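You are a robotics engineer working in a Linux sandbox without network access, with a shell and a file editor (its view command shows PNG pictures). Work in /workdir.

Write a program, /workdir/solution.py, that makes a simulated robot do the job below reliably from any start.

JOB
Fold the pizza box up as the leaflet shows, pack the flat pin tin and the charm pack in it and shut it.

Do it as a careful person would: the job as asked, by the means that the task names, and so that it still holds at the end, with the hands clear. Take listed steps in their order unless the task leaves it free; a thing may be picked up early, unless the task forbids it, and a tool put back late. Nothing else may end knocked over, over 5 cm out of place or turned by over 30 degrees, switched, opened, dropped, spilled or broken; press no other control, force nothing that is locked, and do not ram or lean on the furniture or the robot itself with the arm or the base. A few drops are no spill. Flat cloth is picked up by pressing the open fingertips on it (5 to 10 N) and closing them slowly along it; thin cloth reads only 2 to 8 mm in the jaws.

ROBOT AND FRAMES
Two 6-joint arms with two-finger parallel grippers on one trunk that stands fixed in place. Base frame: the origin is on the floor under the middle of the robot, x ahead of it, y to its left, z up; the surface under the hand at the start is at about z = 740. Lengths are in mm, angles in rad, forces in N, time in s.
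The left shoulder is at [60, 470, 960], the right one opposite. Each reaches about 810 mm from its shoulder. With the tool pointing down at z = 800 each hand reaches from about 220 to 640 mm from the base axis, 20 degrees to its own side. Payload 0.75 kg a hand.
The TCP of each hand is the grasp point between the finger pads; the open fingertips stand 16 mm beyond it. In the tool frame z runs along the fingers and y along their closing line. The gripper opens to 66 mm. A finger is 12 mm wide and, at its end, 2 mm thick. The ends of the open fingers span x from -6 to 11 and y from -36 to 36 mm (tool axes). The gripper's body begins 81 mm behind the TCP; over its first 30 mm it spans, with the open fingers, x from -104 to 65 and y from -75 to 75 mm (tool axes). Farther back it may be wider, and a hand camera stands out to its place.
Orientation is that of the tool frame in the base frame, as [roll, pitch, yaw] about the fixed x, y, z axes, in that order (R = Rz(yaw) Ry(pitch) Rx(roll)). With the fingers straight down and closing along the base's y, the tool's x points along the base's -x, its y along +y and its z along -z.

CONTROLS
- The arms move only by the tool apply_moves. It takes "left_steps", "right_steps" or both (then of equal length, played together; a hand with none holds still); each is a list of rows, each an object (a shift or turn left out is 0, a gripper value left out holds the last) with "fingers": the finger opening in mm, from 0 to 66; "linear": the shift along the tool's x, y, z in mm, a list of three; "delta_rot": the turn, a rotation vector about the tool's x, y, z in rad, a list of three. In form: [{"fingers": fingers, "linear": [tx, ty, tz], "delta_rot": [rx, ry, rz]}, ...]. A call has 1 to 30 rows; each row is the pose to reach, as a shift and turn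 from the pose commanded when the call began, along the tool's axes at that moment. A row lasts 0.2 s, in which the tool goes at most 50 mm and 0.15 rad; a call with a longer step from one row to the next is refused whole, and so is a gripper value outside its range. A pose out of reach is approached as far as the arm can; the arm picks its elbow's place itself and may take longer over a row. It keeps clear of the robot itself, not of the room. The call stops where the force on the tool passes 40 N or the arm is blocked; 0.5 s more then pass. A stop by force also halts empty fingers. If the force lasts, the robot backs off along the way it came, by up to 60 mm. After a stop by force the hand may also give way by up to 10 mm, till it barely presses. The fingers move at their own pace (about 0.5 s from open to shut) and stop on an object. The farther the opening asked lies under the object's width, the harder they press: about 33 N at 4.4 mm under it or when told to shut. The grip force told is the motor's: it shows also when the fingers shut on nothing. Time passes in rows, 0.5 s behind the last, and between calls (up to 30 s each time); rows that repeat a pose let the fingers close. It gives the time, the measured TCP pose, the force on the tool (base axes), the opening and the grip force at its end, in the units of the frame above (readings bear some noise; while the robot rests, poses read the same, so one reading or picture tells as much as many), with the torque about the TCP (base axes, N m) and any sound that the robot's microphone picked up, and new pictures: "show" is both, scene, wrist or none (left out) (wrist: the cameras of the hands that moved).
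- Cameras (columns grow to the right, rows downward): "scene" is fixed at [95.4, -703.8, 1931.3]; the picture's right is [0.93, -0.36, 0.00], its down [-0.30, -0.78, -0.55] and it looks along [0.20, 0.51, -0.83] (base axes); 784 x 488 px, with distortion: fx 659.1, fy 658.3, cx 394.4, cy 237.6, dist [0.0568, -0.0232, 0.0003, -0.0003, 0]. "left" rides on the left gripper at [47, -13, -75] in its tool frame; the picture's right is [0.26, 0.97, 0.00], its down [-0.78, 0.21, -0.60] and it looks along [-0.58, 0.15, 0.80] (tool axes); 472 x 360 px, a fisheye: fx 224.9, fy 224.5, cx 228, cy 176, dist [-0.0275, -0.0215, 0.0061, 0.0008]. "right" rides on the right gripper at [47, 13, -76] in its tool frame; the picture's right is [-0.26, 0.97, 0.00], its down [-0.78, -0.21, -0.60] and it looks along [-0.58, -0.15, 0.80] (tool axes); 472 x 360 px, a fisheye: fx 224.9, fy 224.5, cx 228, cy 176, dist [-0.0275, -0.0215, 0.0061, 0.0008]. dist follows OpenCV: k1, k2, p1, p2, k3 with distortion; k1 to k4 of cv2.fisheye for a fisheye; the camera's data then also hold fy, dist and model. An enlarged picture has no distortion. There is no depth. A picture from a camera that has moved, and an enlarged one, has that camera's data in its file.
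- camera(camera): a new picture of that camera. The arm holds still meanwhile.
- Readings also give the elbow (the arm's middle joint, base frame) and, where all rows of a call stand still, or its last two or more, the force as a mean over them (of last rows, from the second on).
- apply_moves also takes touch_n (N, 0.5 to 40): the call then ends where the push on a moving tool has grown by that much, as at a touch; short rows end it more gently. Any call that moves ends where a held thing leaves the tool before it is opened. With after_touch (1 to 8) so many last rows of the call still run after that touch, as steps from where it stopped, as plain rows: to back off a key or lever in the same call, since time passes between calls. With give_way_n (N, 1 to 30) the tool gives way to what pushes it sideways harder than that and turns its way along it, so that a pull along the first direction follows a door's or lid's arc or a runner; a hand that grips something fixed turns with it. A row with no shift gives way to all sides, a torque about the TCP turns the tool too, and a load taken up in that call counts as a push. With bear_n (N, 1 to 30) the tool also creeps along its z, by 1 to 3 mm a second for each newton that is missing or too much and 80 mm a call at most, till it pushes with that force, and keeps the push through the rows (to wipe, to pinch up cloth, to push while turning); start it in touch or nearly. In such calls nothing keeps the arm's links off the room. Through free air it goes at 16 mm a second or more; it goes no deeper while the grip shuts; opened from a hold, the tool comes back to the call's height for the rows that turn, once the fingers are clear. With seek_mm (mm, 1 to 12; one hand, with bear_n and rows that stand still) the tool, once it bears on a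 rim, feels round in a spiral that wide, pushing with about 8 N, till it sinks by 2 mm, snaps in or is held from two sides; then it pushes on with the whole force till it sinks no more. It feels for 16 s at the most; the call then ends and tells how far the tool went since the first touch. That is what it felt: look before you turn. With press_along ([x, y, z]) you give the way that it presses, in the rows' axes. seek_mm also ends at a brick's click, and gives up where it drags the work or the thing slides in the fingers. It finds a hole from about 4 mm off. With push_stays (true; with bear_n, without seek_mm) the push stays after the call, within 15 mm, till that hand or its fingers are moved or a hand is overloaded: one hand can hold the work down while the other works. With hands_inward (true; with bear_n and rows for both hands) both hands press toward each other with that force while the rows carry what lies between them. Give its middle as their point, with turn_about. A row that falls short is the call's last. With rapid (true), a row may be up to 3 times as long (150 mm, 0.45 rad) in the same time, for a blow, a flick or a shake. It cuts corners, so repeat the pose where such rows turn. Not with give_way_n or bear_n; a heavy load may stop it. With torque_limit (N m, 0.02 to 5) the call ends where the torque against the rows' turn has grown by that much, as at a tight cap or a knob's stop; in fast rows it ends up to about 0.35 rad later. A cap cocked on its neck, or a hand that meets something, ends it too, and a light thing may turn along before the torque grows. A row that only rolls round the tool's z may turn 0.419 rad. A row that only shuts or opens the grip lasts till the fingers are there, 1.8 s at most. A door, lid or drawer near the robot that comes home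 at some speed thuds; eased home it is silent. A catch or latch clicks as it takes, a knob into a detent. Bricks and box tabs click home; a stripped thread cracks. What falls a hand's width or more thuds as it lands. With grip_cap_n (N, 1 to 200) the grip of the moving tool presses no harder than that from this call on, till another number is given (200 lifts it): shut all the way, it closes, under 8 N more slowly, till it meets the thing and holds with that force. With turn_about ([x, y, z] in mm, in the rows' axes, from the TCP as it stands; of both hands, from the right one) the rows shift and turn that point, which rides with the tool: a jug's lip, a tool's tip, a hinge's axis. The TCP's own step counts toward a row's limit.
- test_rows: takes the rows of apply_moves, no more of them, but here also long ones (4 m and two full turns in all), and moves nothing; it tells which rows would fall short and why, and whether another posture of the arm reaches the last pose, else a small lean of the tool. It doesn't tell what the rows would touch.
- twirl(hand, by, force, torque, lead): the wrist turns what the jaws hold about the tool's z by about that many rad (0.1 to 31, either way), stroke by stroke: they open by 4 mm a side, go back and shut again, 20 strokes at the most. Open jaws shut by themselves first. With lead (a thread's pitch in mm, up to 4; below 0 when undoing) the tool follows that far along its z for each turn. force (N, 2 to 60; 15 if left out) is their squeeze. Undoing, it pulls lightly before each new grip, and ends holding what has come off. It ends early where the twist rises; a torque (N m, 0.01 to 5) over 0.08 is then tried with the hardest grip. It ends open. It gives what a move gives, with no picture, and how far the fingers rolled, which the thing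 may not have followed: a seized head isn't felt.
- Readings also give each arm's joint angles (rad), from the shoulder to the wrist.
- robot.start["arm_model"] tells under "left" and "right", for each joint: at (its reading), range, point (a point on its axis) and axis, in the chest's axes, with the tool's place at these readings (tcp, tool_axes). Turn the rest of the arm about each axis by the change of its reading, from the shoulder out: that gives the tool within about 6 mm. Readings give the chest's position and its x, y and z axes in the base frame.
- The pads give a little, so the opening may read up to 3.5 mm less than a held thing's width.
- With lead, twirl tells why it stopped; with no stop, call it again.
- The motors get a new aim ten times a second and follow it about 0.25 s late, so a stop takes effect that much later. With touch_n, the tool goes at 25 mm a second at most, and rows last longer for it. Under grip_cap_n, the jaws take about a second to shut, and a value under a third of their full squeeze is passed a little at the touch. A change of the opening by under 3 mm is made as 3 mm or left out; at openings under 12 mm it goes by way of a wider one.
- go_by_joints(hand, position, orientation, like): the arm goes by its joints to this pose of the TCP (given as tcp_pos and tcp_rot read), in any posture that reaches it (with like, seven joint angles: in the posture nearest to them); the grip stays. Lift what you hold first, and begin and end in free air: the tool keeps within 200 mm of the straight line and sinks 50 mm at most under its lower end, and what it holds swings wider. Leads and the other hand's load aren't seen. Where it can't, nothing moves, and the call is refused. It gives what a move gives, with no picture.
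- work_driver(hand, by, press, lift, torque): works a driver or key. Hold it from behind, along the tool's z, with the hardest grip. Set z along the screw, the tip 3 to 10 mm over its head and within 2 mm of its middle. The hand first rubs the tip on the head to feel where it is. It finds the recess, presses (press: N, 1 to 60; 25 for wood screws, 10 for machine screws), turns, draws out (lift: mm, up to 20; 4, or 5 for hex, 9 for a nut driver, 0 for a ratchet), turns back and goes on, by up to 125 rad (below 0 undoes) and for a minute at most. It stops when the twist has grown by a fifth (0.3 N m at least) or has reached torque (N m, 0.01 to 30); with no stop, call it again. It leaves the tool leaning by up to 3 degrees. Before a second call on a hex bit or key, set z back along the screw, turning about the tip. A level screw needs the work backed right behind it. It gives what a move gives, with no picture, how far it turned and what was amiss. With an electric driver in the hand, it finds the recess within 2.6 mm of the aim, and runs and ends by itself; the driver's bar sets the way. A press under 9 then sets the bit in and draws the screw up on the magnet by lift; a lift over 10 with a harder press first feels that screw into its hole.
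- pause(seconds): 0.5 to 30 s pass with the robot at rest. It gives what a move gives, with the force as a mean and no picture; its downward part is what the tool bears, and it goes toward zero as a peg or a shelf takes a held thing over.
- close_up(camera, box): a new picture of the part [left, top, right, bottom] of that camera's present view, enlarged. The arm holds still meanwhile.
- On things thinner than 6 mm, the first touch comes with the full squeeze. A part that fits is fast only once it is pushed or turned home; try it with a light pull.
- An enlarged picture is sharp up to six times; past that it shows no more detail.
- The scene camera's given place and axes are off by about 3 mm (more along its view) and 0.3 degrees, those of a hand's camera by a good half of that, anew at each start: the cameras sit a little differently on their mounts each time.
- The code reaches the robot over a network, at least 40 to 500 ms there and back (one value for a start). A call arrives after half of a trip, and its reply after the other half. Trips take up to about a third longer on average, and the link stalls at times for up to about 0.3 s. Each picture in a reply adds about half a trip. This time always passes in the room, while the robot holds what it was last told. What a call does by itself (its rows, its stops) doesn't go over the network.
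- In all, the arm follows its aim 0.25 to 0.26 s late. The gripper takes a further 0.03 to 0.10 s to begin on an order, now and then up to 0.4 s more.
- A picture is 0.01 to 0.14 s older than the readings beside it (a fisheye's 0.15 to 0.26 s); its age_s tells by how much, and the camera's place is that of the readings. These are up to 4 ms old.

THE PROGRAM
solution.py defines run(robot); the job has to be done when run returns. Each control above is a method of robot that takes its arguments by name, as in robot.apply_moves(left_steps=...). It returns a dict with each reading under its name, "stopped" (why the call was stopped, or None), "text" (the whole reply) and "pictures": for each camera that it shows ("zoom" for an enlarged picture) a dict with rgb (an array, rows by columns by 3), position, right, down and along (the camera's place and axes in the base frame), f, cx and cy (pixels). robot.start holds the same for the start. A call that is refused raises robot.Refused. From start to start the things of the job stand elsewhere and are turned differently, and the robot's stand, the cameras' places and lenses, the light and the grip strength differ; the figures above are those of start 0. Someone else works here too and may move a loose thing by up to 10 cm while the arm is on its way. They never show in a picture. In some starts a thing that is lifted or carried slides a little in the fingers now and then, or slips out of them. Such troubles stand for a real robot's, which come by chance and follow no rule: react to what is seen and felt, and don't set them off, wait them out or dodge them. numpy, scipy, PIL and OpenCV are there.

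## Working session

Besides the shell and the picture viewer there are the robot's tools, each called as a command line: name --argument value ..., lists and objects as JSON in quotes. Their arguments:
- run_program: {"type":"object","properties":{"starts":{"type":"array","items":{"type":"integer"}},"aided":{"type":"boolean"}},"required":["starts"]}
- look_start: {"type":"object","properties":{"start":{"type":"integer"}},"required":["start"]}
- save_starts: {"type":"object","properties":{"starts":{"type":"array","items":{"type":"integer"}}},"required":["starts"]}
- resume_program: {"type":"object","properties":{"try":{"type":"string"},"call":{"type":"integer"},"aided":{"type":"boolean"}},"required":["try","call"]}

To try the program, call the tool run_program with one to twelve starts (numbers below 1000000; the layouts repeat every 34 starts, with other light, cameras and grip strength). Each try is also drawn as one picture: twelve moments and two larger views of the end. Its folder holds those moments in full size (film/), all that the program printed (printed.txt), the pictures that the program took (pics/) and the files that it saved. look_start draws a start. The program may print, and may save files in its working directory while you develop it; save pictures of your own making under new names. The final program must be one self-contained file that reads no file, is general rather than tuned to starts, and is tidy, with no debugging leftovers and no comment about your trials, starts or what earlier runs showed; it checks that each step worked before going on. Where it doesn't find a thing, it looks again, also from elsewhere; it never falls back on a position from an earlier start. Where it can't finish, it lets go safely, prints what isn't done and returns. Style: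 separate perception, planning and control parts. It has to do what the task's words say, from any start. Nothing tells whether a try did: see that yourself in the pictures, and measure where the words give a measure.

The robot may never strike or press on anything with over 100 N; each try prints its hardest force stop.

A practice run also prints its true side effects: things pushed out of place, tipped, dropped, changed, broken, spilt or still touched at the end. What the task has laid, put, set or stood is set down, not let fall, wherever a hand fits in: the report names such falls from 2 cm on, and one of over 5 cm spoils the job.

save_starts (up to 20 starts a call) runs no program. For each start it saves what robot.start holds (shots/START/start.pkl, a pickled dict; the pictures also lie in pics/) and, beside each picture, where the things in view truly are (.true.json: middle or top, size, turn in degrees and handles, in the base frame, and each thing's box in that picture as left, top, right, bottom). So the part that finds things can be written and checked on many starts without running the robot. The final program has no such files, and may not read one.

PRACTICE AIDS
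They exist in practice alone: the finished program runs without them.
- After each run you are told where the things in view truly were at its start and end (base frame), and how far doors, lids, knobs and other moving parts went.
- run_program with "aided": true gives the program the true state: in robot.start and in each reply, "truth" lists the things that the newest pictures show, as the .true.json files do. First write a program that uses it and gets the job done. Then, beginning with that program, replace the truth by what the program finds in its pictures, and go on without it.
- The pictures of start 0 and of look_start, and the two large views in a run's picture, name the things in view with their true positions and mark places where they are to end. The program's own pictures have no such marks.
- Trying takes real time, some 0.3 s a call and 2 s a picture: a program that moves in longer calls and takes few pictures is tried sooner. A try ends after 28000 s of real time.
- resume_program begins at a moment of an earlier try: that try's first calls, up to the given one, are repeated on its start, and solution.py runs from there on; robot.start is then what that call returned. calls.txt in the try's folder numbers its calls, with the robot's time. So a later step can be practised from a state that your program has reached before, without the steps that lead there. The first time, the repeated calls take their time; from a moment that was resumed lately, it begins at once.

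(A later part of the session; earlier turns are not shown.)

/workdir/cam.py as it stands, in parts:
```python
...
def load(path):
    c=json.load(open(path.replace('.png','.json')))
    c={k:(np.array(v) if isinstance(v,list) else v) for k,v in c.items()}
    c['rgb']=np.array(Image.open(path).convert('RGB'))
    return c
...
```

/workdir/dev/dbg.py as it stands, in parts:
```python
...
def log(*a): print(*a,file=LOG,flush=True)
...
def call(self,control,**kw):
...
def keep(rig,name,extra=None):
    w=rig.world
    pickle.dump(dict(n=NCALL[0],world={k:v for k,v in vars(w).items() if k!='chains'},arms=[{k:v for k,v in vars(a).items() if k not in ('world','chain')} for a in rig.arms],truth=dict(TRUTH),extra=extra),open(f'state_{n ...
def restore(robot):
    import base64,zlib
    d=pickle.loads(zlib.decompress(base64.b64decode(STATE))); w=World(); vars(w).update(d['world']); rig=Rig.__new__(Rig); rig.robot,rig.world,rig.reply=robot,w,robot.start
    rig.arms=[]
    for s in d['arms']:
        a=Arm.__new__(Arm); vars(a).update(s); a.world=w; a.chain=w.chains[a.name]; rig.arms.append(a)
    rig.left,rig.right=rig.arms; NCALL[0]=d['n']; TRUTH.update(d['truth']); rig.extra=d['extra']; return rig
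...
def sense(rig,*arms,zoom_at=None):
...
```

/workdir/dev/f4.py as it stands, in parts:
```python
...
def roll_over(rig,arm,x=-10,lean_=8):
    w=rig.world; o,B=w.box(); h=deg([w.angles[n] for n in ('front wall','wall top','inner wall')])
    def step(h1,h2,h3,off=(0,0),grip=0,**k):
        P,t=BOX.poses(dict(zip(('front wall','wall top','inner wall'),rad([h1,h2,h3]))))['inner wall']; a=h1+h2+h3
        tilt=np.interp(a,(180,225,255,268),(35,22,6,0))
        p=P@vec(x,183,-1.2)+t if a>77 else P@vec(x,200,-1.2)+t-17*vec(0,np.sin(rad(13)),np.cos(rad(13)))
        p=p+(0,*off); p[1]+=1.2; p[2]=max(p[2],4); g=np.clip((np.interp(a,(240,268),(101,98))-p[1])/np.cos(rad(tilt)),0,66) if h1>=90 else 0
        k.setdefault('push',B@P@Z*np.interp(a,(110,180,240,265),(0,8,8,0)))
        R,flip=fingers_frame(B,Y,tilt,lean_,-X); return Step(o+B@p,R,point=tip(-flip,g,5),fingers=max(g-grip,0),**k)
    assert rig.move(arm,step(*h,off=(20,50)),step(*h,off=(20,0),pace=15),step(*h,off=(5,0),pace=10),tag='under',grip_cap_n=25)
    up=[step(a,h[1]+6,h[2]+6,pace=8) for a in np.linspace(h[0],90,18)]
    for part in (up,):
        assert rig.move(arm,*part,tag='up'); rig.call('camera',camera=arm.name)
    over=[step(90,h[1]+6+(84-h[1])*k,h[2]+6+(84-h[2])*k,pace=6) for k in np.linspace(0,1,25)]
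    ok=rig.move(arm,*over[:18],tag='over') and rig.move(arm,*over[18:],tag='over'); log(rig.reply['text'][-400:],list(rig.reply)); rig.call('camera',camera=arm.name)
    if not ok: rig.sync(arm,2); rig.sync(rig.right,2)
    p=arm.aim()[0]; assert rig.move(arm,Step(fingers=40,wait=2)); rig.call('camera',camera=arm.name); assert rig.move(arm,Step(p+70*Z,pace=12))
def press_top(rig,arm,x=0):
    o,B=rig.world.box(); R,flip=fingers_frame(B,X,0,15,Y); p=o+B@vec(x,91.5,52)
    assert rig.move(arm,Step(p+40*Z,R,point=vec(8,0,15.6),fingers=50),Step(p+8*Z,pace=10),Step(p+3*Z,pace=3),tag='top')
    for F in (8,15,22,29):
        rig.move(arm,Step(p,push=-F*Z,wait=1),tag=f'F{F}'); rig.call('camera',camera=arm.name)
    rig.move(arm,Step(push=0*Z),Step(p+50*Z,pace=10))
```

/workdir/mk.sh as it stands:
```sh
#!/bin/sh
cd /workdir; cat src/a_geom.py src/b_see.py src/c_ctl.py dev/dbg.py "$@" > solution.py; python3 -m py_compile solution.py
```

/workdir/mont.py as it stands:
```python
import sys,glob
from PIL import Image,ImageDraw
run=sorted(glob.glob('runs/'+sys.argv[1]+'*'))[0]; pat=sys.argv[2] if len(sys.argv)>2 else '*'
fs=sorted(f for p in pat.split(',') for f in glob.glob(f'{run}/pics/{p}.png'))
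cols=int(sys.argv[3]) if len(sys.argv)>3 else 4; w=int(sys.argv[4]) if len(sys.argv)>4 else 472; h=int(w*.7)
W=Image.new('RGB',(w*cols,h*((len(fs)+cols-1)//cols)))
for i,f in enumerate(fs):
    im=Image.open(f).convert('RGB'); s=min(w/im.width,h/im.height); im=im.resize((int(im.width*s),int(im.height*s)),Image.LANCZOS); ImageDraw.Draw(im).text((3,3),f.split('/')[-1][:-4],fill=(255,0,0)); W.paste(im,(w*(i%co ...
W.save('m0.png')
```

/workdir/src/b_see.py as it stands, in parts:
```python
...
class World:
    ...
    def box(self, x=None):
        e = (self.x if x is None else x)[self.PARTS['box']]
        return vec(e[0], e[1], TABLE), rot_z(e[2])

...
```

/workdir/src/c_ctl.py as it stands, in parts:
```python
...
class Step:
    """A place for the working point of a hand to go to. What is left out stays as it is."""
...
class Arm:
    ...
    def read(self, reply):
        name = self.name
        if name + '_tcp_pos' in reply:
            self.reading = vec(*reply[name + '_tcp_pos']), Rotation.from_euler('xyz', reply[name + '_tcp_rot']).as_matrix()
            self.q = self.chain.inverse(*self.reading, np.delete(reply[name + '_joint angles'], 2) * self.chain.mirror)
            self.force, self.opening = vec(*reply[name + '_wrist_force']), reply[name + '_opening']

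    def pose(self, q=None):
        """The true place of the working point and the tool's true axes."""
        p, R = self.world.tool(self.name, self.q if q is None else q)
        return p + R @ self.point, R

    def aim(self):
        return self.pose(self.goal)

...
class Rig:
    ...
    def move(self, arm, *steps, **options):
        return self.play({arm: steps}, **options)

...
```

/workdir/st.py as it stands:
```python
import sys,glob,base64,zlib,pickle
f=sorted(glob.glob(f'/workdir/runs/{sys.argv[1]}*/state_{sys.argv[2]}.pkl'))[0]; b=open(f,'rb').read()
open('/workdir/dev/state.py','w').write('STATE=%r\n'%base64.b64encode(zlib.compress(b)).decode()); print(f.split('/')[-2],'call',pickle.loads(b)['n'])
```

```bash
cd /workdir && cat src/b_see.py dev/f1.py
```

```text
# ======================================================================== perception

class View:
    """A picture with its lens, its log brightness and a mask that leaves out the dark arms."""

    def __init__(self, picture):
        self.data = picture
        self.rgb = np.asarray(picture['rgb'])
        self.position = np.array(picture['position'], float)
        self.axes = np.c_[picture['right'], picture['down'], picture['along']].astype(float)
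        rgb = self.rgb.astype(np.float32)
        self.light = np.log(rgb + 10) @ np.float32([.25, .35, .4])
        dark = (cv2.GaussianBlur(rgb[..., 0], (0, 0), 1) < 70).astype(np.uint8)
        dark = cv2.morphologyEx(dark, cv2.MORPH_OPEN, np.ones((5, 5), np.uint8))
        self.clear = (1 - cv2.dilate(dark, np.ones((9, 9), np.uint8))).astype(np.float32)

    def pixels(self, d):
        """Where points that are given in the camera's axes show in the picture."""
        c, (x, y, z) = self.data, np.moveaxis(d, -1, 0)
        k = c.get('dist')
        if c.get('model') == 'fisheye':
            r = np.maximum(np.hypot(x, y), 1e-9)
            a = np.arctan2(r, z)
            s = a * np.polyval([k[3], k[2], k[1], k[0], 1], np.minimum(a * a, 2.5)) / r
            u, v = x * s, y * s
        else:
            u, v = x / np.maximum(z, 1), y / np.maximum(z, 1)
            if c.get('model') == 'radial':
                r2 = np.minimum(u * u + v * v, 1)
                s = np.polyval([k[4], k[1], k[0], 1], r2)
                u, v = (u * s + 2 * k[2] * u * v + k[3] * (r2 + 2 * u * u),
                        v * s + 2 * k[3] * u * v + k[2] * (r2 + 2 * v * v))
        return np.stack([c['cx'] + c['f'] * u, c['cy'] + c.get('fy', c['f']) * v], -1)

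    def project(self, points, pose=None):
        position, axes = pose or (self.position, self.axes)
        return self.pixels((points - position) @ axes)


def sample(image, uv):
    uv = np.asarray(uv, np.float32)
    return cv2.remap(image, uv[..., 0], uv[..., 1], cv2.INTER_LINEAR, borderValue=0)


def peaks(score, offsets):
    """The place and height of the highest point in each row of scores; no height where it lies at an end."""
    k = score[:, 1:-1].argmax(1) + 1
    before, top, after = (score[np.arange(len(score)), k + i] for i in (-1, 0, 1))
    shift = np.clip((after - before) / (2 * np.maximum(2 * top - before - after, 1e-9)), -1, 1)
    return offsets[k] + shift * (offsets[1] - offsets[0]), top * (top >= before) * (top >= after)


class Marks:
    """Points along the box's rims, creases and slots. Each has two borders, a and b, and a direction."""
    RIMS = {
        'side*': [[(141, 92), (141, -92)]],
        'front ear*': [[(97, 153.7), (129.3, 153.7), (139, 133.6), (139, 96)]],
        'back ear*': [[(139, -96), (139, -130.7), (128, -149.8), (104, -149.8)]],
        'inner wall': [[(0, 200.1), (31, 200.1)], [(35, 202.7), (65, 202.7)], [(69, 200.1), (86.3, 200.1), (88.3, 157)]],
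        'wing*': [[(100, -156.8), (108.5, -164.2), (119, -180.7), (128, -198.8), (128, -307), (89, -321.9)]],
        'flap': [[(81, -331), (70.4, -369.2), (0, -369.2)]],
    }
    LINES = [
        ('base', (91.5, 88), (91.5, -90), 4), ('base', (0, -96.5), (88, -96.5), 4), ('base', (0, 97), (28, 97), 4),
        ('base', (34, 90.3), (67.5, 90.3), 4.3), ('back wall', (0, -146), (85, -146), 4),
        ('lid', (87.3, -156), (87.3, -320), 4), ('lid', (0, -328.7), (78, -328.7), 4),
        ('side*', (98, 94), (137, 94), 4), ('side*', (98, -94), (137, -94), 4),
        ('front wall', (94.2, 100), (94.2, 143), 1.6), ('back wall', (93.5, -100), (93.5, -143), 3),
    ]

    def __init__(self, step=5.):
        rows = []
        for s in (1, -1):
            def add(panel, p, q, width):
                p, q = vec(*p, BOX.THICK), vec(*q, BOX.THICK)
                along, count = unit(q - p), max(1, round(norm(q - p) / step))
                across = np.cross(Z, along)
                for i in range(count):
                    m = p + (q - p) * (i + .5) / count
                    a, b = (m - across * width / 2, m + across * width / 2) if width else (m, m - Z * BOX.THICK)
                    index = BOX.names.index(panel.replace('*', '+' if s > 0 else '-'))
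                    rows.append((np.array([a, b, along, across]) * (s, 1, 1), index, not width))
            for panel, lines in self.RIMS.items():
                for line in lines:
                    for p, q in zip(line, line[1:]):
                        add(panel, p, q, 0)
            for line in self.LINES:
                add(*line)
        self.flat, self.panel, self.rim = (np.array(c) for c in zip(*rows))

    def place(self, angles):
        """Both borders and the directions along and across, for these folds, in the box's frame."""
        poses = BOX.poses(angles)
        R, t = (np.array([poses[n][i] for n in BOX.names])[self.panel] for i in (0, 1))
        a, b, along, across = np.einsum('nij,nkj->kni', R, self.flat)
        return a + t, b + t, along, across


MARKS = Marks()


class Fit:
    """Finds the place of a camera in the box's frame from the box's lines in its picture.

    A change of the camera's place is a shift and a turn about the camera: six numbers.
    """

    def __init__(self, view, pose, covariance, angles):
        self.view, self.pose, self.angles = view, pose, angles
        self.start, self.prior = pose, np.linalg.inv(covariance)
        self.quality, self.count, self.information = 0., 0, np.zeros((6, 6))

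    def change(self):
        return np.r_[self.pose[0] - self.start[0], rotvec(self.pose[1] @ self.start[1].T)]

    def move(self, step):
        self.pose = self.pose[0] + step[:3], turn(step[3:]) @ self.pose[1]

    def measure(self, span):
        """For each mark: how well it fits at each offset across its line, and its offset for each change."""
        view, (a, b, along, across) = self.view, MARKS.place(self.angles)
        uv = view.project(a, self.pose)
        tangent = view.project(a + along, self.pose) - uv
        scale = norm(tangent, axis=1)
        normal = tangent[:, ::-1] * (1, -1) / scale[:, None]

        def offset(points):
            return ((view.project(points, self.pose) - uv) * normal).sum(1)
        normal *= np.sign(offset(a + across))[:, None]
        width = np.maximum(offset(b), 0)
        offsets = np.arange(-span - 8, span + 8.1, .5)
        light, clear = 0, (((a - self.pose[0]) @ self.pose[1][:, 2] > 20) & (scale > .25))[:, None]
        for k in range(-2, 3):
            grid = (uv + tangent * k)[:, None] + normal[:, None] * offsets[:, None]
            light, clear = light + sample(view.light, grid) / 5, clear * sample(view.clear, grid)
        slope = 2 * gaussian_filter1d(light, 1.6, axis=1, order=1)
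        slope = np.tanh((slope - gaussian_filter1d(slope, 8, axis=1)) / .04) * clear
        apart = np.where(MARKS.rim & (width == 0), 0, np.clip(width, 2, 8))
        rows, columns = np.mgrid[:len(a), 16:len(offsets) - 16]
        first, second = (sample(np.float32(slope), np.dstack([columns + (width + k * apart)[:, None], rows]))
                         for k in (-1, 1))
        score = np.where(apart[:, None] > 0, .7 * (second - first), first) * np.minimum(scale, 1)[:, None]
        gradient = np.stack([offset(a + e * .1) * 10 for e in (X, Y, Z)], 1)
        jacobian = -np.c_[gradient, np.cross(a - self.pose[0], gradient)]
        seen = clear[:, len(offsets) // 2] > .5 if span < 5 else np.abs(score).max(1) > 0
        return offsets[16:-16], score[seen], jacobian[seen]

    def search(self, span, rng):
        """Draws changes, keeps the best and draws again round them."""
        offsets, score, J = self.measure(span)
        if len(J) < 20:
            return
        score, rows, done = np.maximum(score, 0) ** 1.5, np.arange(len(J)), self.change()
        mean, spread = np.zeros(6), np.linalg.inv(self.prior + J.T @ J / len(J) * 12 / span ** 2)
        for i in range(10):
            draws = mean + rng.standard_normal((600 if i else 5000, 6)) @ np.linalg.cholesky(spread).T
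            draws[0] = mean
            blur = np.sqrt(np.mean(np.einsum('ij,jk,ik->i', J, spread, J)))
            soft = gaussian_filter1d(score, np.clip(blur / 2, .5, 4), axis=1)
            soft[:, [0, -1]] = 0
            where = np.clip(np.rint((draws @ J.T + span) * 2), 0, len(offsets) - 1).astype(int)
            merit = soft[rows, where].sum(1) - .2 * np.einsum('ij,jk,ik->i', draws + done, self.prior, draws + done)
            best = draws[np.argsort(-merit)[:25]]
            mean = best.mean(0) if i else best[0]
            spread = .8 * (best - mean).T @ (best - mean) / len(best) + .2 * spread
        self.move(mean)

    def refine(self):
        offsets, score, J = self.measure(3)
        if len(J) < 20:
            return
        miss, height = peaks(score, offsets)
        weight = .25 * height * (height > .08) / (1 + (miss / .8) ** 2)
        self.information = J.T @ (J * weight[:, None])
        self.move(np.linalg.solve(self.information + self.prior, J.T @ (weight * miss) - self.prior @ self.change()))
        self.count, self.quality = len(J), np.mean((height > .08) & (np.abs(miss) < 1))

    def run(self, spans):
        rng = np.random.default_rng(0)
        for span in spans:
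            self.search(span, rng)
        for _ in range(6):
            self.refine()
        return self


class World:
    """A Kalman filter for the box's place and for how each hand truly stands against its readings.

    An arm's numbers: six joint offsets, three for bending under weight, a shift and a tilt of its foot, and a shift
    and a turn of its camera on the mount. The box's numbers: x, y and its turn about z.
    """
    ARM_SPREAD = np.r_[rad([1, .6, .6, 2.7, 2.3, 3.8, .5, 1.5, 3]), 7, 5, 5, rad([.3, .3]), 1.6, 1.6, 1.7, rad([.17] * 3)]
    PICTURE_SPREAD = np.r_[.4, .4, .4, rad([.1, .1, .1])]
    MOUNTS = {'right': (vec(48, 12.5, -75.8), np.array([[-.256, .9667, 0], [-.7757, -.2054, -.5967], [-.5768, -.1528, .8025]]).T),
              'left': (vec(48, -12.5, -75.8), np.array([[.256, .9667, 0], [-.7757, .2054, -.5967], [-.5768, .1528, .8025]]).T)}
    PARTS = {'left': slice(0, 20), 'right': slice(20, 40), 'box': slice(40, 43)}

    def __init__(self):
        self.chains = {name: Chain(name) for name in self.MOUNTS}
        self.x = np.zeros(43)
        self.P = np.diag(np.r_[self.ARM_SPREAD, self.ARM_SPREAD, 100, 100, 1] ** 2)
        self.angles = {}
        for name, chain in self.chains.items():
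            self.x[self.PARTS[name].start + 6] = rad(.4)
            for y in (0, chain.shoulder[1] / 2):
                q = chain.inverse(vec(400, y, 800), frame(-Z, Y))
                H = self.slopes(lambda x: self.tool(name, q, x))[:3]
                self.update(H, np.eye(3) / 7 ** 2, chain.forward(q)[0] - self.tool(name, q)[0])

    def update(self, H, information, miss):
        gain = self.P @ H.T @ np.linalg.solve(information @ H @ self.P @ H.T + np.eye(len(H)), information)
        self.x = self.x + gain @ miss
        self.P = self.P - gain @ H @ self.P
        self.P = (self.P + self.P.T) / 2

    def slopes(self, pose_of):
        """How a pose shifts and turns with each number of the filter."""
        p, R = pose_of(self.x)
        moved = [pose_of(self.x + e) for e in np.eye(len(self.x)) * 1e-5]
        return np.array([np.r_[a - p, rotvec(A @ R.T)] for a, A in moved]).T / 1e-5

    def joint_errors(self, name, q, e):
        levers = self.chains[name].weight_levers(q)
        return e[:6] + vec(0, e[6], e[7], 0, e[8], 0) * levers

    def tool(self, name, q, x=None):
        """The true pose of a tool at these joint readings."""
        e, chain = (self.x if x is None else x)[self.PARTS[name]], self.chains[name]
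        p, R = chain.forward(q + self.joint_errors(name, q, e))[:2]
        tilt = turn(np.r_[e[12:14], 0])
        return chain.shoulder + e[9:12] + tilt @ (p - chain.shoulder), tilt @ R

    def readings(self, name, p, R, near=None):
        """The joint readings at which a tool truly has this pose."""
        e, chain = self.x[self.PARTS[name]], self.chains[name]
        tilt = turn(np.r_[e[12:14], 0])
        q = chain.inverse(chain.shoulder + (p - chain.shoulder - e[9:12]) @ tilt, tilt.T @ R, near)
        return q - self.joint_errors(name, q, e)

    def box(self, x=None):
        e = (self.x if x is None else x)[self.PARTS['box']]
        return vec(e[0], e[1], TABLE), rot_z(e[2])

    def camera(self, name, q, x=None):
        """The true pose of a hand's camera."""
        e, (p, R) = (self.x if x is None else x)[self.PARTS[name]], self.tool(name, q, x)
        place, axes = self.MOUNTS[name]
        return p + R @ (place + e[14:17]), R @ turn(e[17:20]) @ axes

    def camera_in_box(self, name, q, x=None):
        (p, R), (o, B) = self.camera(name, q, x), self.box(x)
        return (p - o) @ B, B.T @ R

    def set_box(self, place, spread):
        part = self.PARTS['box']
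        self.x[part], self.P[part], self.P[:, part] = place, 0, 0
        self.loosen_box(*spread)

    def loosen_box(self, shift, degrees):
        part = self.PARTS['box']
        self.P[part, part] += np.diag([shift, shift, rad(degrees)]) ** 2

    def feel(self, name, q, point, height):
        """Learns from a point of the tool that rests at a known height."""
        def place(x=None):
            p, R = self.tool(name, q, x)
            return p + R @ point, R
        miss = height - place()[0][2:]
        if abs(miss[0]) < 4:
            self.update(self.slopes(place)[2:3], np.eye(1) / .25 ** 2, miss)

    def see_fingers(self, name, view, opening):
        """Finds the camera's shift on its mount from the outlines of the open fingers."""
        far = 1 if name == 'left' else -1
        lines = [(s, a, b) for s in (1, -1) for a, b in (((2.5, 0, 15.6), (7.5, 0, 15.6)), ((10.5, 4.25, 11), (14.9, 12.7, -10)))]
        lines.append((far, (-.9, 0, 10), (-9.5, 0, -30)))
        points = np.array([np.linspace(a, b, 8) * (1, s, 1) + Y * s * opening / 2 for s, a, b in lines])
        along = np.repeat([unit(p[-1] - p[0]) for p in points], 8, 0)
        points, (place, axes), shift = points.reshape(-1, 3), self.MOUNTS[name], np.zeros(3)
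        grey = view.rgb.astype(np.float32).mean(2)
        for span, tolerance in ((9, 4), (7, 1.5), (4, .5), (2.5, .5)):
            uv = view.project(points, (place + shift, axes))
            normal = (view.project(points + along * .1, (place + shift, axes)) - uv)[:, ::-1] * (1, -1)
            normal /= norm(normal, axis=1)[:, None]
            offsets = np.arange(-span, span + .1, .25)
            profile = sample(grey, uv[:, None] + normal[:, None] * offsets[:, None])
            miss, height = peaks(np.abs(gaussian_filter1d(profile, 3, axis=1, order=1)), offsets)
            J = np.stack([((view.project(points, (place + shift + e * .1, axes)) - uv) * normal).sum(1) * 10
                          for e in (X, Y, Z)], 1)
            weight = (height > 2) / (1 + (miss / tolerance) ** 2)
            shift += np.linalg.solve(J.T @ (J * weight[:, None]) + np.eye(3) * .1, J.T @ (weight * miss) - shift * .1)
        if weight.mean() > .6:
            H = np.eye(len(self.x))[self.PARTS[name]][14:17]
            self.update(H, np.eye(3) / .5 ** 2, shift - H @ self.x)
        return weight.mean() > .6

    def see_box(self, name, q, view, spans=(12, 4), least=.55):
        """Fits the box to a hand's picture and, if it fits, learns from it. Gives the fit."""
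        H = self.slopes(lambda x: self.camera_in_box(name, q, x))
        noise = np.diag(self.PICTURE_SPREAD ** 2)
        covariance = H @ self.P @ H.T + noise
        fit = Fit(view, self.camera_in_box(name, q), covariance * 1.5, self.angles).run(spans)
        fit.good = fit.quality > least and fit.count > 60
        if fit.good:
            own = fit.information + np.eye(6) * 1e-6
            change = np.linalg.solve(own, (own + fit.prior) @ fit.change())
            self.update(H, np.linalg.inv(np.linalg.inv(own) + noise), change)
        return fit
def tip(side,opening,x=5.): return vec(x,side*opening/2,15.6)
class Crease:
    WIDTH={'side':49.5,'wing':40.7,'flap':40.5,'wall top':54.6}
    def __init__(self,world,name,along):
        o,B=world.box(); out=BOX.out[name]; self.out=B@out; self.axis=np.cross(self.out,Z)
        self.origin=o+B@(BOX.pivot[name]*(1,1,0)+np.abs(np.cross(out,Z))*along); self.width=self.WIDTH[name.rstrip('+-')]
    def at(self,p): return self.origin+self.out*p[0]+Z*p[1]
    def face(self,a,r=None):
        r=self.width if r is None else r; a=rad(a)
        return vec(r*np.cos(a)+1.5*np.sin(a),1.5+r*np.sin(a)-1.5*np.cos(a))
    def tool(self,t,lean,flip):
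        c=self.out*np.cos(rad(t))+Z*np.sin(rad(t)); z=self.out*np.sin(rad(t))-Z*np.cos(rad(t))
        return frame(z*np.cos(rad(lean))+self.axis*np.sin(rad(lean)),c*flip)
def stroke(cr,a0,a1,tmax=48):
    """(angle, inner tip, tilt, opening)"""
    E=cr.face(a0); d=min(66-(2.5 if a0<15 else 4)-E[0],42); I=vec(-d,3); s=E[1]+.4 if a0<15 else E[1]-2; out=[]; sliding=False; t=0
    for a in np.linspace(a0,a1,int((a1-a0)/3)+2):
        v=cr.face(a)-I; sliding=sliding or a-t>56
        t=max(t,a-85) if sliding else deg(np.arctan2(v[1],v[0])-np.arcsin(s/norm(v)))
        if t>tmax and not sliding: break
        if t<=tmax: out.append((a,I,t,v@vec(np.cos(rad(t)),np.sin(rad(t)))))
        else:
            r=max(d*np.sin(rad(tmax)),20); J=I-vec(min(54-d,(a-85-tmax)*1.),0); v=cr.face(a,r)-J; out.append((a,J,deg(np.arctan2(v[1],v[0])),norm(v)))
    return out
def fold_pass(rig,arm,name,along,target):
    w=rig.world; cr=Crease(w,name,along); a0=max(deg(w.angles.get(name,0)+(w.angles['inner wall']*.87 if name=='wall top' else 0)),0); path=stroke(cr,a0,target if a0>2.5 else 33)
    N,side,excess,cap=(27,6,10,20) if a0<5 else (27,3,8,17) if a0<15 else (24,0,6,15)
    u=unit((cr.origin-arm.chain.shoulder)*(1,1,0)); sgn=np.sign(u@cr.axis); flip=1 if cr.tool(0,0,1)[:,0]@u<0 else -1
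    for lean_ in range(0,50,5):
        x=5. if lean_==0 else 10.
        def step(I,t,g,**k): return Step(cr.at(I),cr.tool(t,sgn*lean_,flip),point=tip(-flip,g,x),**k)
        a,I,t,g=path[0]; wide=vec(0 if a0<15 else 4,0); top=cr.face(a0)[1]
        press=[step(I+wide+(0,top+25),t+8,66,fingers=66),step(I+wide+(0,7),t,66,pace=12),step(I+(0,5),t,66,pace=4),step(I,t,66,pace=4),Step(push=-(N-4)*Z)]
        load=-N*Z-side*cr.out
        fold=[step(I,t,g,fingers=max(g-excess,0),push=load*np.clip((155-a)/20,0,1)) for a,I,t,g in path]; fold[0].wait=6
        rest=.6*(path[-1][0]-20); back=[p for p in path[::-2] if p[0]>=rest]
        a,I,t,g=back[-1]; off=vec(cr.face(rest-8)[0]+6-66,8)
        back=[step(I,t,g,fingers=min(g+2,66),push=-Z*8*np.clip((150-a)/20,0,1)) for a,I,t,g in back]
        back+=[step(I+(0,3),t,g,push=0*Z,pace=4),step(I+(0,3),t,66,fingers=66),step(off,min(t,8),66,pace=10),step(off+(0,55),10,66,pace=25)]
        if arm.reaches(press+fold+back): break
    log(f'-- {name} from {a0:.0f} to {path[-1][0]:.0f} d {-path[0][1][0]:.0f} tilt {path[-1][2]:.0f} g {path[-1][3]:.0f} lean {lean_}')
    ok=rig.move(arm,*press,tag='press'); w.feel(arm.name,arm.q,arm.point,TABLE+3)
    ok=ok and rig.move(arm,fold[0],grip_cap_n=cap) and rig.move(arm,*fold[1:],tag='fold'); log('  grasp',rig.reply[arm.name+'_grasp_force']); slipped=a0<15 and (not ok or rig.reply[arm.name+'_grasp_force']<5)
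    rig.call('camera',camera=arm.name)
    if not ok: rig.sync(arm,3); log('  (both lost)')
    if slipped: back=[Step(push=0*Z,fingers=min(66,arm.opening+4)),Step(arm.pose()[0]+20*Z,pace=5),Step(fingers=66,wait=1),back[-1]]
    if not rig.move(arm,*back): rig.sync(arm,3); rig.move(arm,*back[-2:],tag='recover')
def drag(rig,arm,goal,N=15):
    w=rig.world; o,B=w.box(); spot=vec(0,-70,0); A=frame(-Z,X); A=A if A[:,0]@Y<0 else frame(-Z,-X)
    arm.point=vec(5,0,15.6); to=vec(*goal,TABLE)+spot
    rig.move(arm,Step(o+B@spot+50*Z,B@A,fingers=66),Step(o+B@spot+10*Z,pace=15),Step(o+B@spot+3*Z,pace=4),Step(push=-N*Z),tag='press')
    u=unit(to-o-B@spot)
    rig.move(arm,Step(push=-N*Z+N*.4*u),Step(to+3*Z,A,pace=12),tag='drag')
    rig.move(arm,Step(push=0*Z),Step(to+60*Z,pace=15),tag='up')
def fold(rig,arm,name,along,target,enough):
    for i in range(6):
        if deg(rig.world.angles.get(name,0))>enough: break
        o=rig.world.box()[0]
        if not 388<o[0]<425: drag(rig,arm,(405+(405-o[0])*.3,o[1])); sense(rig,arm)
        fold_pass(rig,arm,name,along,target); sense(rig,arm)
```

```bash
cd /workdir && cat runs/041_start22/log.txt | cut -c1-260; ls runs/041_start22 runs/041_start22/pics; python3 -c "
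import json
for t in json.load(open('shots/22/pics/000_scene.true.json')) if False else []: print(t)
"; ls shots/22 shots/22/pics
```

```text
#175 l under aim [-10.  200.6   4. ] err [ 0.3 -0.1 -0.3] rot [0.3 0.2 0.1] F [-6.6  7.3  4.8] o 0.0
#176 l up aim [-10.   82.2  84.8] err [2.2 1.1 2.8] rot [-0.2 -0.2  0.5] F [ 3.2 -1.9  6.1] o 23.1
  #177 T box=[418.0, -96.0, 741.0] 179.0 0 inner wall=6.6 wall top=33.6 -side=85.3 -back ear=88.5 front wall=82.9 -front ear=88.6 +front ear=88.5 +side=84.7 +back ear=95.6
#178 l over aim [-10.   68.   32.7] err [1.1 3.  2.5] rot [ 0.5 -0.1  0. ] F [-8.7 10.1  8.5] o 36.1
#179 l over aim [-10.  88.  20.] err [ 1.3 -0.5  5.7] rot [-0.1 -0.3  0.2] F [-7.9 11.8  6.6] o 11.5
.681]
right_wrist_force: [-3.8, -7.8, 16.6]
right_wrist_torque: [-0.02, 0.17, 0.05]
right_opening: 42.8
right_grasp_force: 0.1
right_joint angles: [0.503, 0.632, 0.0, 1.829, 0.894, 0.62, -1.707]
right_elbow: [257.1, -361.0, 1167.2]
left joints allow a turn about the tool's z of: [3.84, -2.094]
chest position: [-0.2, 0.1, 960.1]
chest axes: [[1.0, 0.0, 0.0003], [0.0, 1.0, 0.0], [-0.0003, 0.0, 1.0]] ['stopped', 'text', 'clock', 'left_tcp_pos', 'left_tcp_rot', 'left_wrist_force', 'left_wrist_torque', 'left_opening', 'left_grasp_force', 'left_joint angles', 'left_elbow', 'right_tcp_pos',
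  #180 T box=[418.0, -95.0, 741.0] 179.0 0 inner wall=110.0 wall top=64.2 -side=87.8 -back ear=90.6 front wall=89.7 +side=87.9 +back ear=97.9
  #182 T inner wall=93.5 wall top=56.2 front wall=87.5
  #184 T inner wall=57.8 wall top=33.9 -back ear=89.0 front wall=50.1 +side=86.3
== state rolled at call 186
#187 l top aim [-0.  91.5 55. ] err [ 0.2 -0.3  1.6] rot [-0.1  0.1  0.1] F [ 1.6 -4.   6.7] o 50.2
#188 l F8 aim [-0.  91.5 52. ] err [ 0.7 -2.8  4.2] rot [-1.  -0.2  0.2] F [  8.7 -14.2  13.4] o 49.8
  #189 T inner wall=79.1 wall top=43.2 front wall=41.6 -front ear=91.6 +front ear=91.8
#190 l F15 aim [-0.  91.5 52. ] err [ 0.6 -1.9  4. ] rot [-0.8 -0.3  0.2] F [-0.8 -0.6 14.7] o 49.8
#192 l F22 aim [-0.  91.5 52. ] err [ 0.4 -0.9  3.8] rot [-0.5 -0.1  0.1] F [-10.4  11.   20. ] o 49.8
  #193 T front wall=39.2 -front ear=90.0 +front ear=89.3
#194 l F29 aim [-0.  91.5 52. ] err [ 0.4 -1.4  3.4] rot [-0.6 -0.2  0.1] F [ 6.5 -8.2 31.9] o 49.9
  #195 T -front ear=91.7
  #197 T inner wall=57.7 wall top=33.9 front wall=44.2 -front ear=87.9
== state front at call 199
runs/041_start22:
calls.txt
film
film.png
log.txt
moves.pkl
pics
printed.txt
shots.pkl
solution.py
state_front.pkl
state_rolled.pkl

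runs/041_start22/pics:
218_right.json
218_right.png
221_left.json
221_left.png
225_left.json
225_left.png
227_left.json
227_left.png
229_scene.json
229_scene.png
230_left.json
230_left.png
231_right.json
231_right.png
234_left.json
234_left.png
236_left.json
236_left.png
238_left.json
238_left.png
240_left.json
240_left.png
242_scene.json
242_scene.png
243_left.json
243_left.png
244_right.json
244_right.png
shots/22:
pics
start.pkl

shots/22/pics:
000_left.json
000_left.png
000_left.true.json
000_right.json
000_right.png
000_right.true.json
000_scene.json
000_scene.png
000_scene.true.json
```

```bash
cd /workdir && python3 mont.py 041 '221*,225*,227*,230*,231*,234*' 3 472; python3 -c "
import json
for t in json.load(open('shots/22/pics/000_scene.true.json'))['things'] if isinstance(json.load(open('shots/22/pics/000_scene.true.json')),dict) else json.load(open('shots/22/pics/000_scene.true.json')): print(t)
" | cut -c1-330
```

```text
{'name': 'pizza box', 'centre': [440.0, -40.0, 741.0], 'size': [183.0, 193.0, 3.0], 'yaw': -180.0, 'tilt': 0, 'foot_top_z': [740.0, 743.0], 'box': [351, 178, 454, 268]}
{'name': 'flat pin tin', 'centre': [493.0, 300.0, 756.0], 'size': [75.0, 48.0, 16.0], 'yaw': -125.0, 'tilt': 0, 'foot_top_z': [748.0, 764.0], 'box': [324, 369, 383, 430]}
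{'name': 'pizza box inside', 'top': [440.0, -42.0, 743.0], 'size': [156.0, 156.0], 'yaw': -180.0}
{'name': 'charm pack', 'centre': [574.0, 252.0, 756.0], 'size': [57.0, 57.0, 16.0], 'yaw': -116.0, 'tilt': 0, 'foot_top_z': [748.0, 764.0], 'box': [276, 339, 330, 391]}
{'name': 'pizza box inner wall', 'centre': [440.0, 136.0, 741.0], 'handles': [[440.0, 152.0, 741.0]], 'moves': 'turns', 'axis': [1.0, 0.0, 0.0], 'pivot': [440.0, 112.0, 741.0], 'now': 0.0, 'shut_open': [90.0, 0.0], 'box': [343, 290, 451, 323]}
{'name': 'notions board', 'centre': [533.0, 276.0, 744.0], 'size': [130.0, 190.0, 8.0], 'yaw': -121.0, 'tilt': 0, 'foot_top_z': [740.0, 748.0], 'box': [251, 319, 406, 460]}
{'name': 'pizza box wall top', 'centre': [440.0, 109.0, 741.0], 'moves': 'turns', 'axis': [1.0, 0.0, 0.0], 'pivot': [440.0, 105.0, 741.0], 'now': -0.0, 'shut_open': [90.0, 0.0], 'box': [344, 287, 451, 296]}
{'name': 'pizza box right side', 'centre': [324.0, -40.0, 741.0], 'moves': 'turns', 'axis': [0.0, 1.0, 0.0], 'pivot': [349.0, -40.0, 741.0], 'now': 0.0, 'shut_open': [90.0, 0.0], 'box': [453, 243, 482, 268]}
{'name': 'pizza box right back ear', 'centre': [324.0, -161.0, 741.0], 'handles': [[328.0, -182.0, 741.0]], 'moves': 'turns', 'axis': [-1.0, 0.0, 0.0], 'pivot': [323.0, -134.0, 741.0], 'now': 0.0, 'shut_open': [90.0, 0.0], 'box': [455, 162, 473, 170]}
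{'name': 'pizza box front wall', 'centre': [440.0, 81.0, 741.0], 'moves': 'turns', 'axis': [1.0, 0.0, 0.0], 'pivot': [440.0, 56.0, 741.0], 'now': -0.0, 'shut_open': [90.0, 0.0], 'box': [343, 262, 454, 293]}
{'name': 'pizza box back wall', 'centre': [440.0, -162.0, 741.0], 'moves': 'turns', 'axis': [-1.0, 0.0, 0.0], 'pivot': [440.0, -137.0, 741.0], 'now': -0.0, 'shut_open': [90.0, 0.0], 'box': [358, 159, 454, 179]}
{'name': 'pizza box right front ear', 'centre': [324.0, 82.0, 741.0], 'handles': [[328.0, 105.0, 741.0]], 'moves': 'turns', 'axis': [1.0, 0.0, 0.0], 'pivot': [323.0, 53.0, 741.0], 'now': -0.0, 'shut_open': [90.0, 0.0], 'box': [454, 265, 482, 298]}
{'name': 'pizza box left front ear', 'centre': [556.0, 82.0, 741.0], 'handles': [[546.0, 105.0, 741.0]], 'moves': 'turns', 'axis': [1.0, 0.0, 0.0], 'pivot': [557.0, 53.0, 741.0], 'now': -0.0, 'shut_open': [90.0, 0.0], 'box': [316, 272, 343, 291]}
{'name': 'pizza box right lid wing', 'centre': [334.0, -281.0, 741.0], 'handles': [[320.0, -292.0, 741.0]], 'moves': 'turns', 'axis': [0.0, 1.0, 0.0], 'pivot': [353.0, -278.0, 741.0], 'now': 0.0, 'shut_open': [90.0, 0.0], 'box': [451, 103, 472, 161]}
{'name': 'pizza box lid', 'centre': [440.0, -278.0, 741.0], 'moves': 'turns', 'axis': [-1.0, 0.0, 0.0], 'pivot': [440.0, -186.0, 741.0], 'now': 0.0, 'shut_open': [90.0, 0.0], 'box': [362, 97, 452, 163]}
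{'name': 'pizza box left side', 'centre': [556.0, -40.0, 741.0], 'moves': 'turns', 'axis': [0.0, -1.0, 0.0], 'pivot': [532.0, -40.0, 741.0], 'now': 0.0, 'shut_open': [90.0, 0.0], 'box': [325, 178, 357, 231]}
```

View /workdir/m0.png

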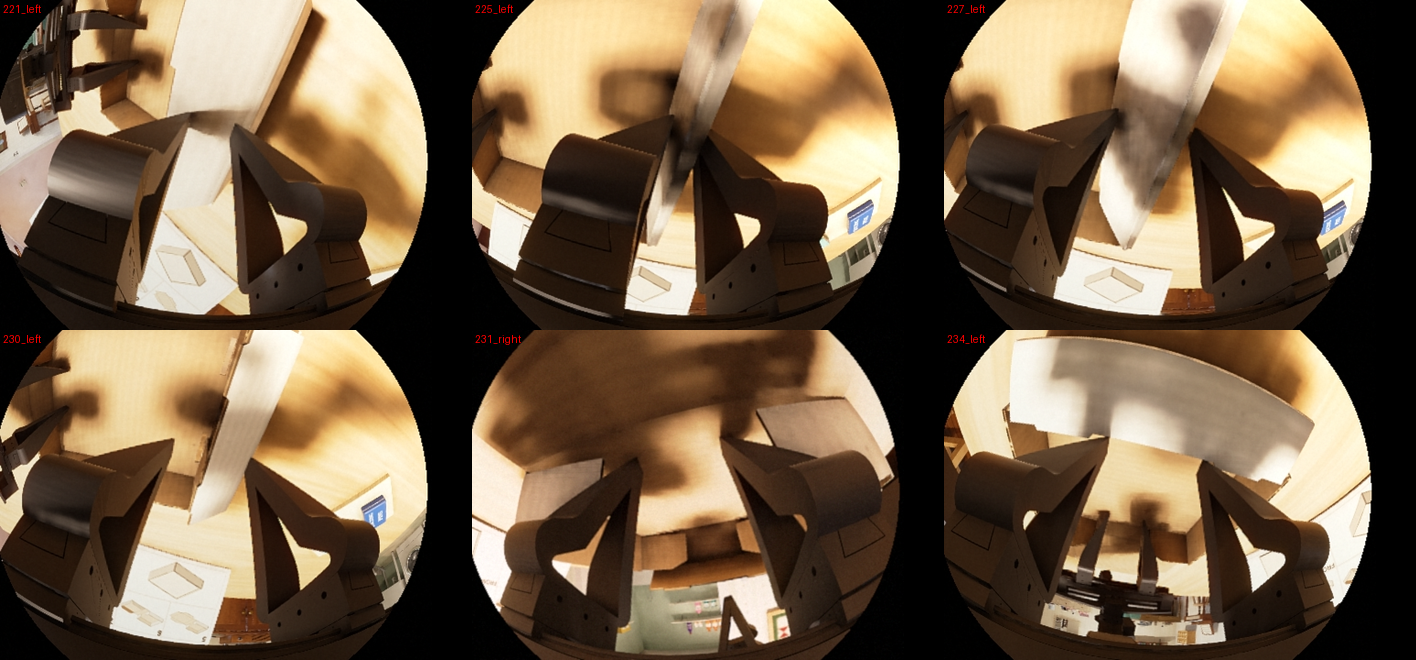

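```bash
cd /workdir && python3 - <<'E'
s=open('dev/f4.py').read()
old=s[s.index("    ok=rig.move(arm,*over[:18]"):s.index("def press_top")]
new='''    ok=rig.move(arm,*over[:18],tag='over') and rig.move(arm,*over[18:],tag='over'); rig.call('camera',camera=arm.name)
    keep(rig,'over')
def latch(rig,arm):
    p=arm.aim()[0]
    rig.move(arm,Step(fingers=0,wait=3),tag='squeeze',grip_cap_n=33); rig.call('camera',camera=arm.name)
    for F in (8,16):
        rig.move(arm,Step(push=-F*Z,wait=2),tag=f'down{F}'); rig.call('camera',camera=arm.name)
    rig.move(arm,Step(push=0*Z))
    assert rig.move(arm,Step(fingers=20,wait=2)); rig.call('camera',camera=arm.name); assert rig.move(arm,Step(p+70*Z,pace=12))
'''
open('dev/f4.py','w').write(s.replace(old,new))
E
cat > dev/e20.py <<'E'
def run(robot):
    rig=restore(robot); L,R=rig.arms; w=rig.world; o,B=w.box()
    roll_over(rig,L); latch(rig,L); sense(rig,L,R)
    keep(rig,'front')
E
python3 st.py 040 lifted; ./mk.sh dev/state.py dev/f1.py dev/f3.py dev/f4.py dev/e20.py
```

```text
040_start22 call 174
```

resume_program --try "040_start22" --call 174 --aided true

```text
start 22: the program ran to its end; ended at 430 s after 19 calls; force stops 0; side effects: swap box is still touched; swap box right back ear is still touched; swap box left back ear is still touched; picture: runs/042_start22/film.png
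truly, at the start (base frame, mm): pizza box middle [440.0, -40.0, 741.0], turned -180.0 degrees; flat pin tin middle [493.0, 300.0, 756.0], turned -125.0 degrees; pizza box inside top [440.0, -42.0, 743.0], turned -180.0 degrees; charm pack middle [574.0, 252.0, 756.0], turned -116.0 degrees; pizza box inner wall middle [440.0, 136.0, 741.0], turned to 0.0 degrees (shut 90.0, open 0.0); notions board middle [533.0, 276.0, 744.0], turned -121.0 degrees; pizza box wall top middle [440.0, 109.0, 741.0], turned to -0.0 degrees (shut 90.0, open 0.0); pizza box right side middle [324.0, -40.0, 741.0], turned to 0.0 degrees (shut 90.0, open 0.0); pizza box right back ear middle [324.0, -161.0, 741.0], turned to 0.0 degrees (shut 90.0, open 0.0); pizza box front wall middle [440.0, 81.0, 741.0], turned to -0.0 degrees (shut 90.0, open 0.0); pizza box back wall middle [440.0, -162.0, 741.0], turned to -0.0 degrees (shut 90.0, open 0.0); pizza box right front ear middle [324.0, 82.0, 741.0], turned to -0.0 degrees (shut 90.0, open 0.0); pizza box left front ear middle [556.0, 82.0, 741.0], turned to -0.0 degrees (shut 90.0, open 0.0); pizza box right lid wing middle [334.0, -281.0, 741.0], turned to 0.0 degrees (shut 90.0, open 0.0); pizza box lid middle [440.0, -278.0, 741.0], turned to 0.0 degrees (shut 90.0, open 0.0); pizza box left side middle [556.0, -40.0, 741.0], turned to 0.0 degrees (shut 90.0, open 0.0)
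truly, at the end (base frame, mm): pizza box middle [418.0, -95.0, 741.0], turned 179.0 degrees; flat pin tin middle [493.0, 300.0, 756.0], turned -125.0 degrees; pizza box inside top [418.0, -96.0, 743.0], turned 179.0 degrees; charm pack middle [574.0, 252.0, 756.0], turned -116.0 degrees; pizza box back wall middle [415.0, -216.0, 741.0], turned to 0.0 degrees (shut 90.0, open 0.0); pizza box inner wall middle [420.0, 11.0, 797.0], turned to 68.2 degrees (shut 90.0, open 0.0); pizza box left back ear middle [482.0, -186.0, 768.0], turned to 96.9 degrees (shut 90.0, open 0.0); pizza box right back ear middle [350.0, -187.0, 768.0], turned to 88.9 degrees (shut 90.0, open 0.0); pizza box wall top middle [420.0, 32.0, 784.0], turned to 34.0 degrees (shut 90.0, open 0.0); pizza box front wall middle [420.0, 17.0, 761.0], turned to 52.0 degrees (shut 90.0, open 0.0); pizza box right front ear middle [356.0, 1.0, 768.0], turned to 87.9 degrees (shut 90.0, open 0.0); pizza box left front ear middle [484.0, -2.0, 768.0], turned to 88.5 degrees (shut 90.0, open 0.0); pizza box left side middle [511.0, -96.0, 766.0], turned to 86.3 degrees (shut 90.0, open 0.0); pizza box right side middle [325.0, -93.0, 766.0], turned to 86.4 degrees (shut 90.0, open 0.0); pizza box lid middle [413.0, -332.0, 741.0], turned to -0.0 degrees (shut 90.0, open 0.0); pizza box left lid wing middle [519.0, -337.0, 742.0], turned to 0.0 degrees (shut 90.0, open 0.0)
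truly, parts that move: pizza box inner wall turns from 90 (shut) to 0 (open) degrees: 0 at the start, -0.4 to 115.4 on the way, 68.2 at the end; pizza box wall top turns from 90 (shut) to 0 (open) degrees: -0 at the start, -0 to 64.4 on the way, 34 at the end; pizza box right side turns from 90 (shut) to 0 (open) degrees: 0 at the start, 0 to 88.1 on the way, 86.4 at the end; pizza box right back ear turns from 90 (shut) to 0 (open) degrees: 0 at the start, 0 to 90.8 on the way, 88.9 at the end; pizza box front wall turns from 90 (shut) to 0 (open) degrees: -0 at the start, -0 to 90.5 on the way, 52 at the end; pizza box back wall turns from 90 (shut) to 0 (open) degrees: -0 at the start, -0 to -0 on the way, 0 at the end; pizza box right front ear turns from 90 (shut) to 0 (open) degrees: -0 at the start, -0 to 90 on the way, 87.9 at the end; pizza box left front ear turns from 90 (shut) to 0 (open) degrees: -0 at the start, -0 to 90 on the way, 88.5 at the end
```

```bash
cd /workdir && cat runs/042_start22/log.txt | cut -c1-220; ls runs/042_start22/pics/*.png | xargs -n1 basename | tr '\n' ' '
```

```text
#175 l under aim [-10.  200.6   4. ] err [ 1.1 -0.1  0. ] rot [ 0.1 -0.1  0.1] F [-8.2  7.1  5.4] o 0.0
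#176 l up aim [-10.   82.2  84.8] err [2.2 1.2 3. ] rot [-0.2 -0.3  0.5] F [ 2.6 -2.2  6.5] o 23.1
  #177 T box=[418.0, -96.0, 741.0] 179.0 0 inner wall=6.8 wall top=34.0 -side=85.3 -back ear=88.5 front wall=82.6 -front ear=88.6 +front ear=88.5 +side=84.7 +back ear=95.6
#178 l over aim [-10.   68.   32.7] err [0.9 3.2 2. ] rot [ 0.5 -0.4  0.1] F [-9.2 11.   9.1] o 36.3
#179 l over aim [-10.  88.  20.] err [ 1.1 -0.4  5.6] rot [-0.2 -0.1  0.3] F [-3.1  6.3  7.2] o 11.8
  #180 T box=[418.0, -95.0, 741.0] 179.0 0 inner wall=109.6 wall top=64.1 -side=87.8 -back ear=90.5 front wall=89.7 +side=87.8 +back ear=97.9
== state over at call 180
#181 l squeeze aim [-10.  88.  20.] err [1.2 0.7 5.5] rot [ 0.2 -0.2  0.2] F [-14.5  22.7   6.7] o 8.4
  #182 T inner wall=115.3
#183 l down8 aim [-10.  88.  20.] err [1.2 0.7 5.5] rot [ 0.1 -0.2  0.2] F [  7.8 -10.4  14.5] o 8.4
#185 l down16 aim [-10.  88.  20.] err [1.3 0.6 5.5] rot [-0.  -0.3  0.2] F [-4.1  6.9 16.1] o 8.4
  #189 T inner wall=103.7 wall top=58.1
  #191 T inner wall=68.2 wall top=34.0 -back ear=88.9 front wall=52.0
== state front at call 193
219_right.png 222_left.png 225_left.png 228_left.png 230_left.png 232_left.png 235_left.png 237_scene.png 238_left.png 239_right.png 
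```

```bash
cd /workdir && cat > dev/e21.py <<'E'
def run(robot):
    rig=restore(robot); L,R=rig.arms; w=rig.world; o,B=w.box(); arm=L
    p=arm.pose()[0]
    rig.move(arm,Step(p,fingers=0,wait=5,push=0*Z),tag='squeeze',grip_cap_n=10); rig.call('camera',camera=arm.name); log(rig.reply['left_grasp_force'])
    for F,d in ((10,2),(18,4),(24,8),(28,12)):
        ok=rig.move(arm,Step(p-d*Z,push=-F*Z,wait=2,pace=3),tag=f'down{F}'); rig.call('camera',camera=arm.name); log(rig.reply['left_grasp_force'])
        if not ok: break
    rig.move(arm,Step(arm.pose()[0],push=0*Z))
    assert rig.move(arm,Step(fingers=20,wait=2)); rig.call('camera',camera=arm.name); assert rig.move(arm,Step(p+70*Z,pace=12))
    sense(rig,L,R)
    keep(rig,'front')
E
python3 st.py 042 over; ./mk.sh dev/state.py dev/f1.py dev/f3.py dev/f4.py dev/e21.py
```

```text
042_start22 call 180
```

resume_program --try "042_start22" --call 180 --aided true

```text
start 22: the program crashed; ended at 417 s after 2 calls; force stops 0; side effects: swap box is still touched; swap box front is still touched; swap box inner is still touched; swap box right back ear is still touched; swap box left back ear is still touched; picture: runs/043_start22/film.png
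truly, at the start (base frame, mm): pizza box middle [440.0, -40.0, 741.0], turned -180.0 degrees; flat pin tin middle [493.0, 300.0, 756.0], turned -125.0 degrees; pizza box inside top [440.0, -42.0, 743.0], turned -180.0 degrees; charm pack middle [574.0, 252.0, 756.0], turned -116.0 degrees; pizza box inner wall middle [440.0, 136.0, 741.0], turned to 0.0 degrees (shut 90.0, open 0.0); notions board middle [533.0, 276.0, 744.0], turned -121.0 degrees; pizza box wall top middle [440.0, 109.0, 741.0], turned to -0.0 degrees (shut 90.0, open 0.0); pizza box right side middle [324.0, -40.0, 741.0], turned to 0.0 degrees (shut 90.0, open 0.0); pizza box right back ear middle [324.0, -161.0, 741.0], turned to 0.0 degrees (shut 90.0, open 0.0); pizza box front wall middle [440.0, 81.0, 741.0], turned to -0.0 degrees (shut 90.0, open 0.0); pizza box back wall middle [440.0, -162.0, 741.0], turned to -0.0 degrees (shut 90.0, open 0.0); pizza box right front ear middle [324.0, 82.0, 741.0], turned to -0.0 degrees (shut 90.0, open 0.0); pizza box left front ear middle [556.0, 82.0, 741.0], turned to -0.0 degrees (shut 90.0, open 0.0); pizza box right lid wing middle [334.0, -281.0, 741.0], turned to 0.0 degrees (shut 90.0, open 0.0); pizza box lid middle [440.0, -278.0, 741.0], turned to 0.0 degrees (shut 90.0, open 0.0); pizza box left side middle [556.0, -40.0, 741.0], turned to 0.0 degrees (shut 90.0, open 0.0)
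truly, at the end (base frame, mm): pizza box middle [418.0, -95.0, 743.0], turned 179.0 degrees; flat pin tin middle [493.0, 300.0, 756.0], turned -125.0 degrees; pizza box inside top [418.0, -97.0, 745.0], turned 179.0 degrees; charm pack middle [574.0, 252.0, 756.0], turned -116.0 degrees; pizza box wall top middle [420.0, -3.0, 795.0], turned to 63.0 degrees (shut 90.0, open 0.0); pizza box inner wall middle [420.0, -5.0, 773.0], turned to 116.7 degrees (shut 90.0, open 0.0); pizza box front wall middle [420.0, 1.0, 770.0], turned to 90.4 degrees (shut 90.0, open 0.0); pizza box back wall middle [416.0, -216.0, 741.0], turned to 1.0 degrees (shut 90.0, open 0.0); pizza box right front ear middle [357.0, -1.0, 770.0], turned to 89.9 degrees (shut 90.0, open 0.0); pizza box left back ear middle [481.0, -186.0, 767.0], turned to 98.4 degrees (shut 90.0, open 0.0); pizza box right back ear middle [351.0, -186.0, 767.0], turned to 91.3 degrees (shut 90.0, open 0.0); pizza box left front ear middle [483.0, -3.0, 770.0], turned to 89.9 degrees (shut 90.0, open 0.0); pizza box left side middle [510.0, -97.0, 768.0], turned to 88.0 degrees (shut 90.0, open 0.0); pizza box right side middle [326.0, -93.0, 768.0], turned to 88.0 degrees (shut 90.0, open 0.0); pizza box lid middle [413.0, -332.0, 741.0], turned to -0.0 degrees (shut 90.0, open 0.0); pizza box left lid wing middle [519.0, -338.0, 742.0], turned to 0.0 degrees (shut 90.0, open 0.0)
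truly, parts that move: pizza box inner wall turns from 90 (shut) to 0 (open) degrees: 0 at the start, -0.4 to 116.7 on the way, 116.7 at the end; pizza box wall top turns from 90 (shut) to 0 (open) degrees: -0 at the start, -0 to 64.1 on the way, 63 at the end; pizza box right side turns from 90 (shut) to 0 (open) degrees: 0 at the start, 0 to 88 on the way, 88 at the end; pizza box right back ear turns from 90 (shut) to 0 (open) degrees: 0 at the start, 0 to 91.3 on the way, 91.3 at the end; pizza box front wall turns from 90 (shut) to 0 (open) degrees: -0 at the start, -0 to 90.4 on the way, 90.4 at the end; pizza box back wall turns from 90 (shut) to 0 (open) degrees: -0 at the start, -0 to 1 on the way, 1 at the end; pizza box right front ear turns from 90 (shut) to 0 (open) degrees: -0 at the start, -0 to 90 on the way, 89.9 at the end; pizza box left front ear turns from 90 (shut) to 0 (open) degrees: -0 at the start, -0 to 90 on the way, 89.9 at the end
Traceback (most recent call last):
  File "solution.py", line 865, in run
    rig.move(arm,Step(p,fingers=0,wait=5,push=0*Z),tag='squeeze',grip_cap_n=10); rig.call('camera',camera=arm.name); log(rig.reply['left_grasp_force'])
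                                                                                                                         ~~~~~~~~~^^^^^^^^^^^^^^^^^^^^
KeyError: 'left_grasp_force'
```

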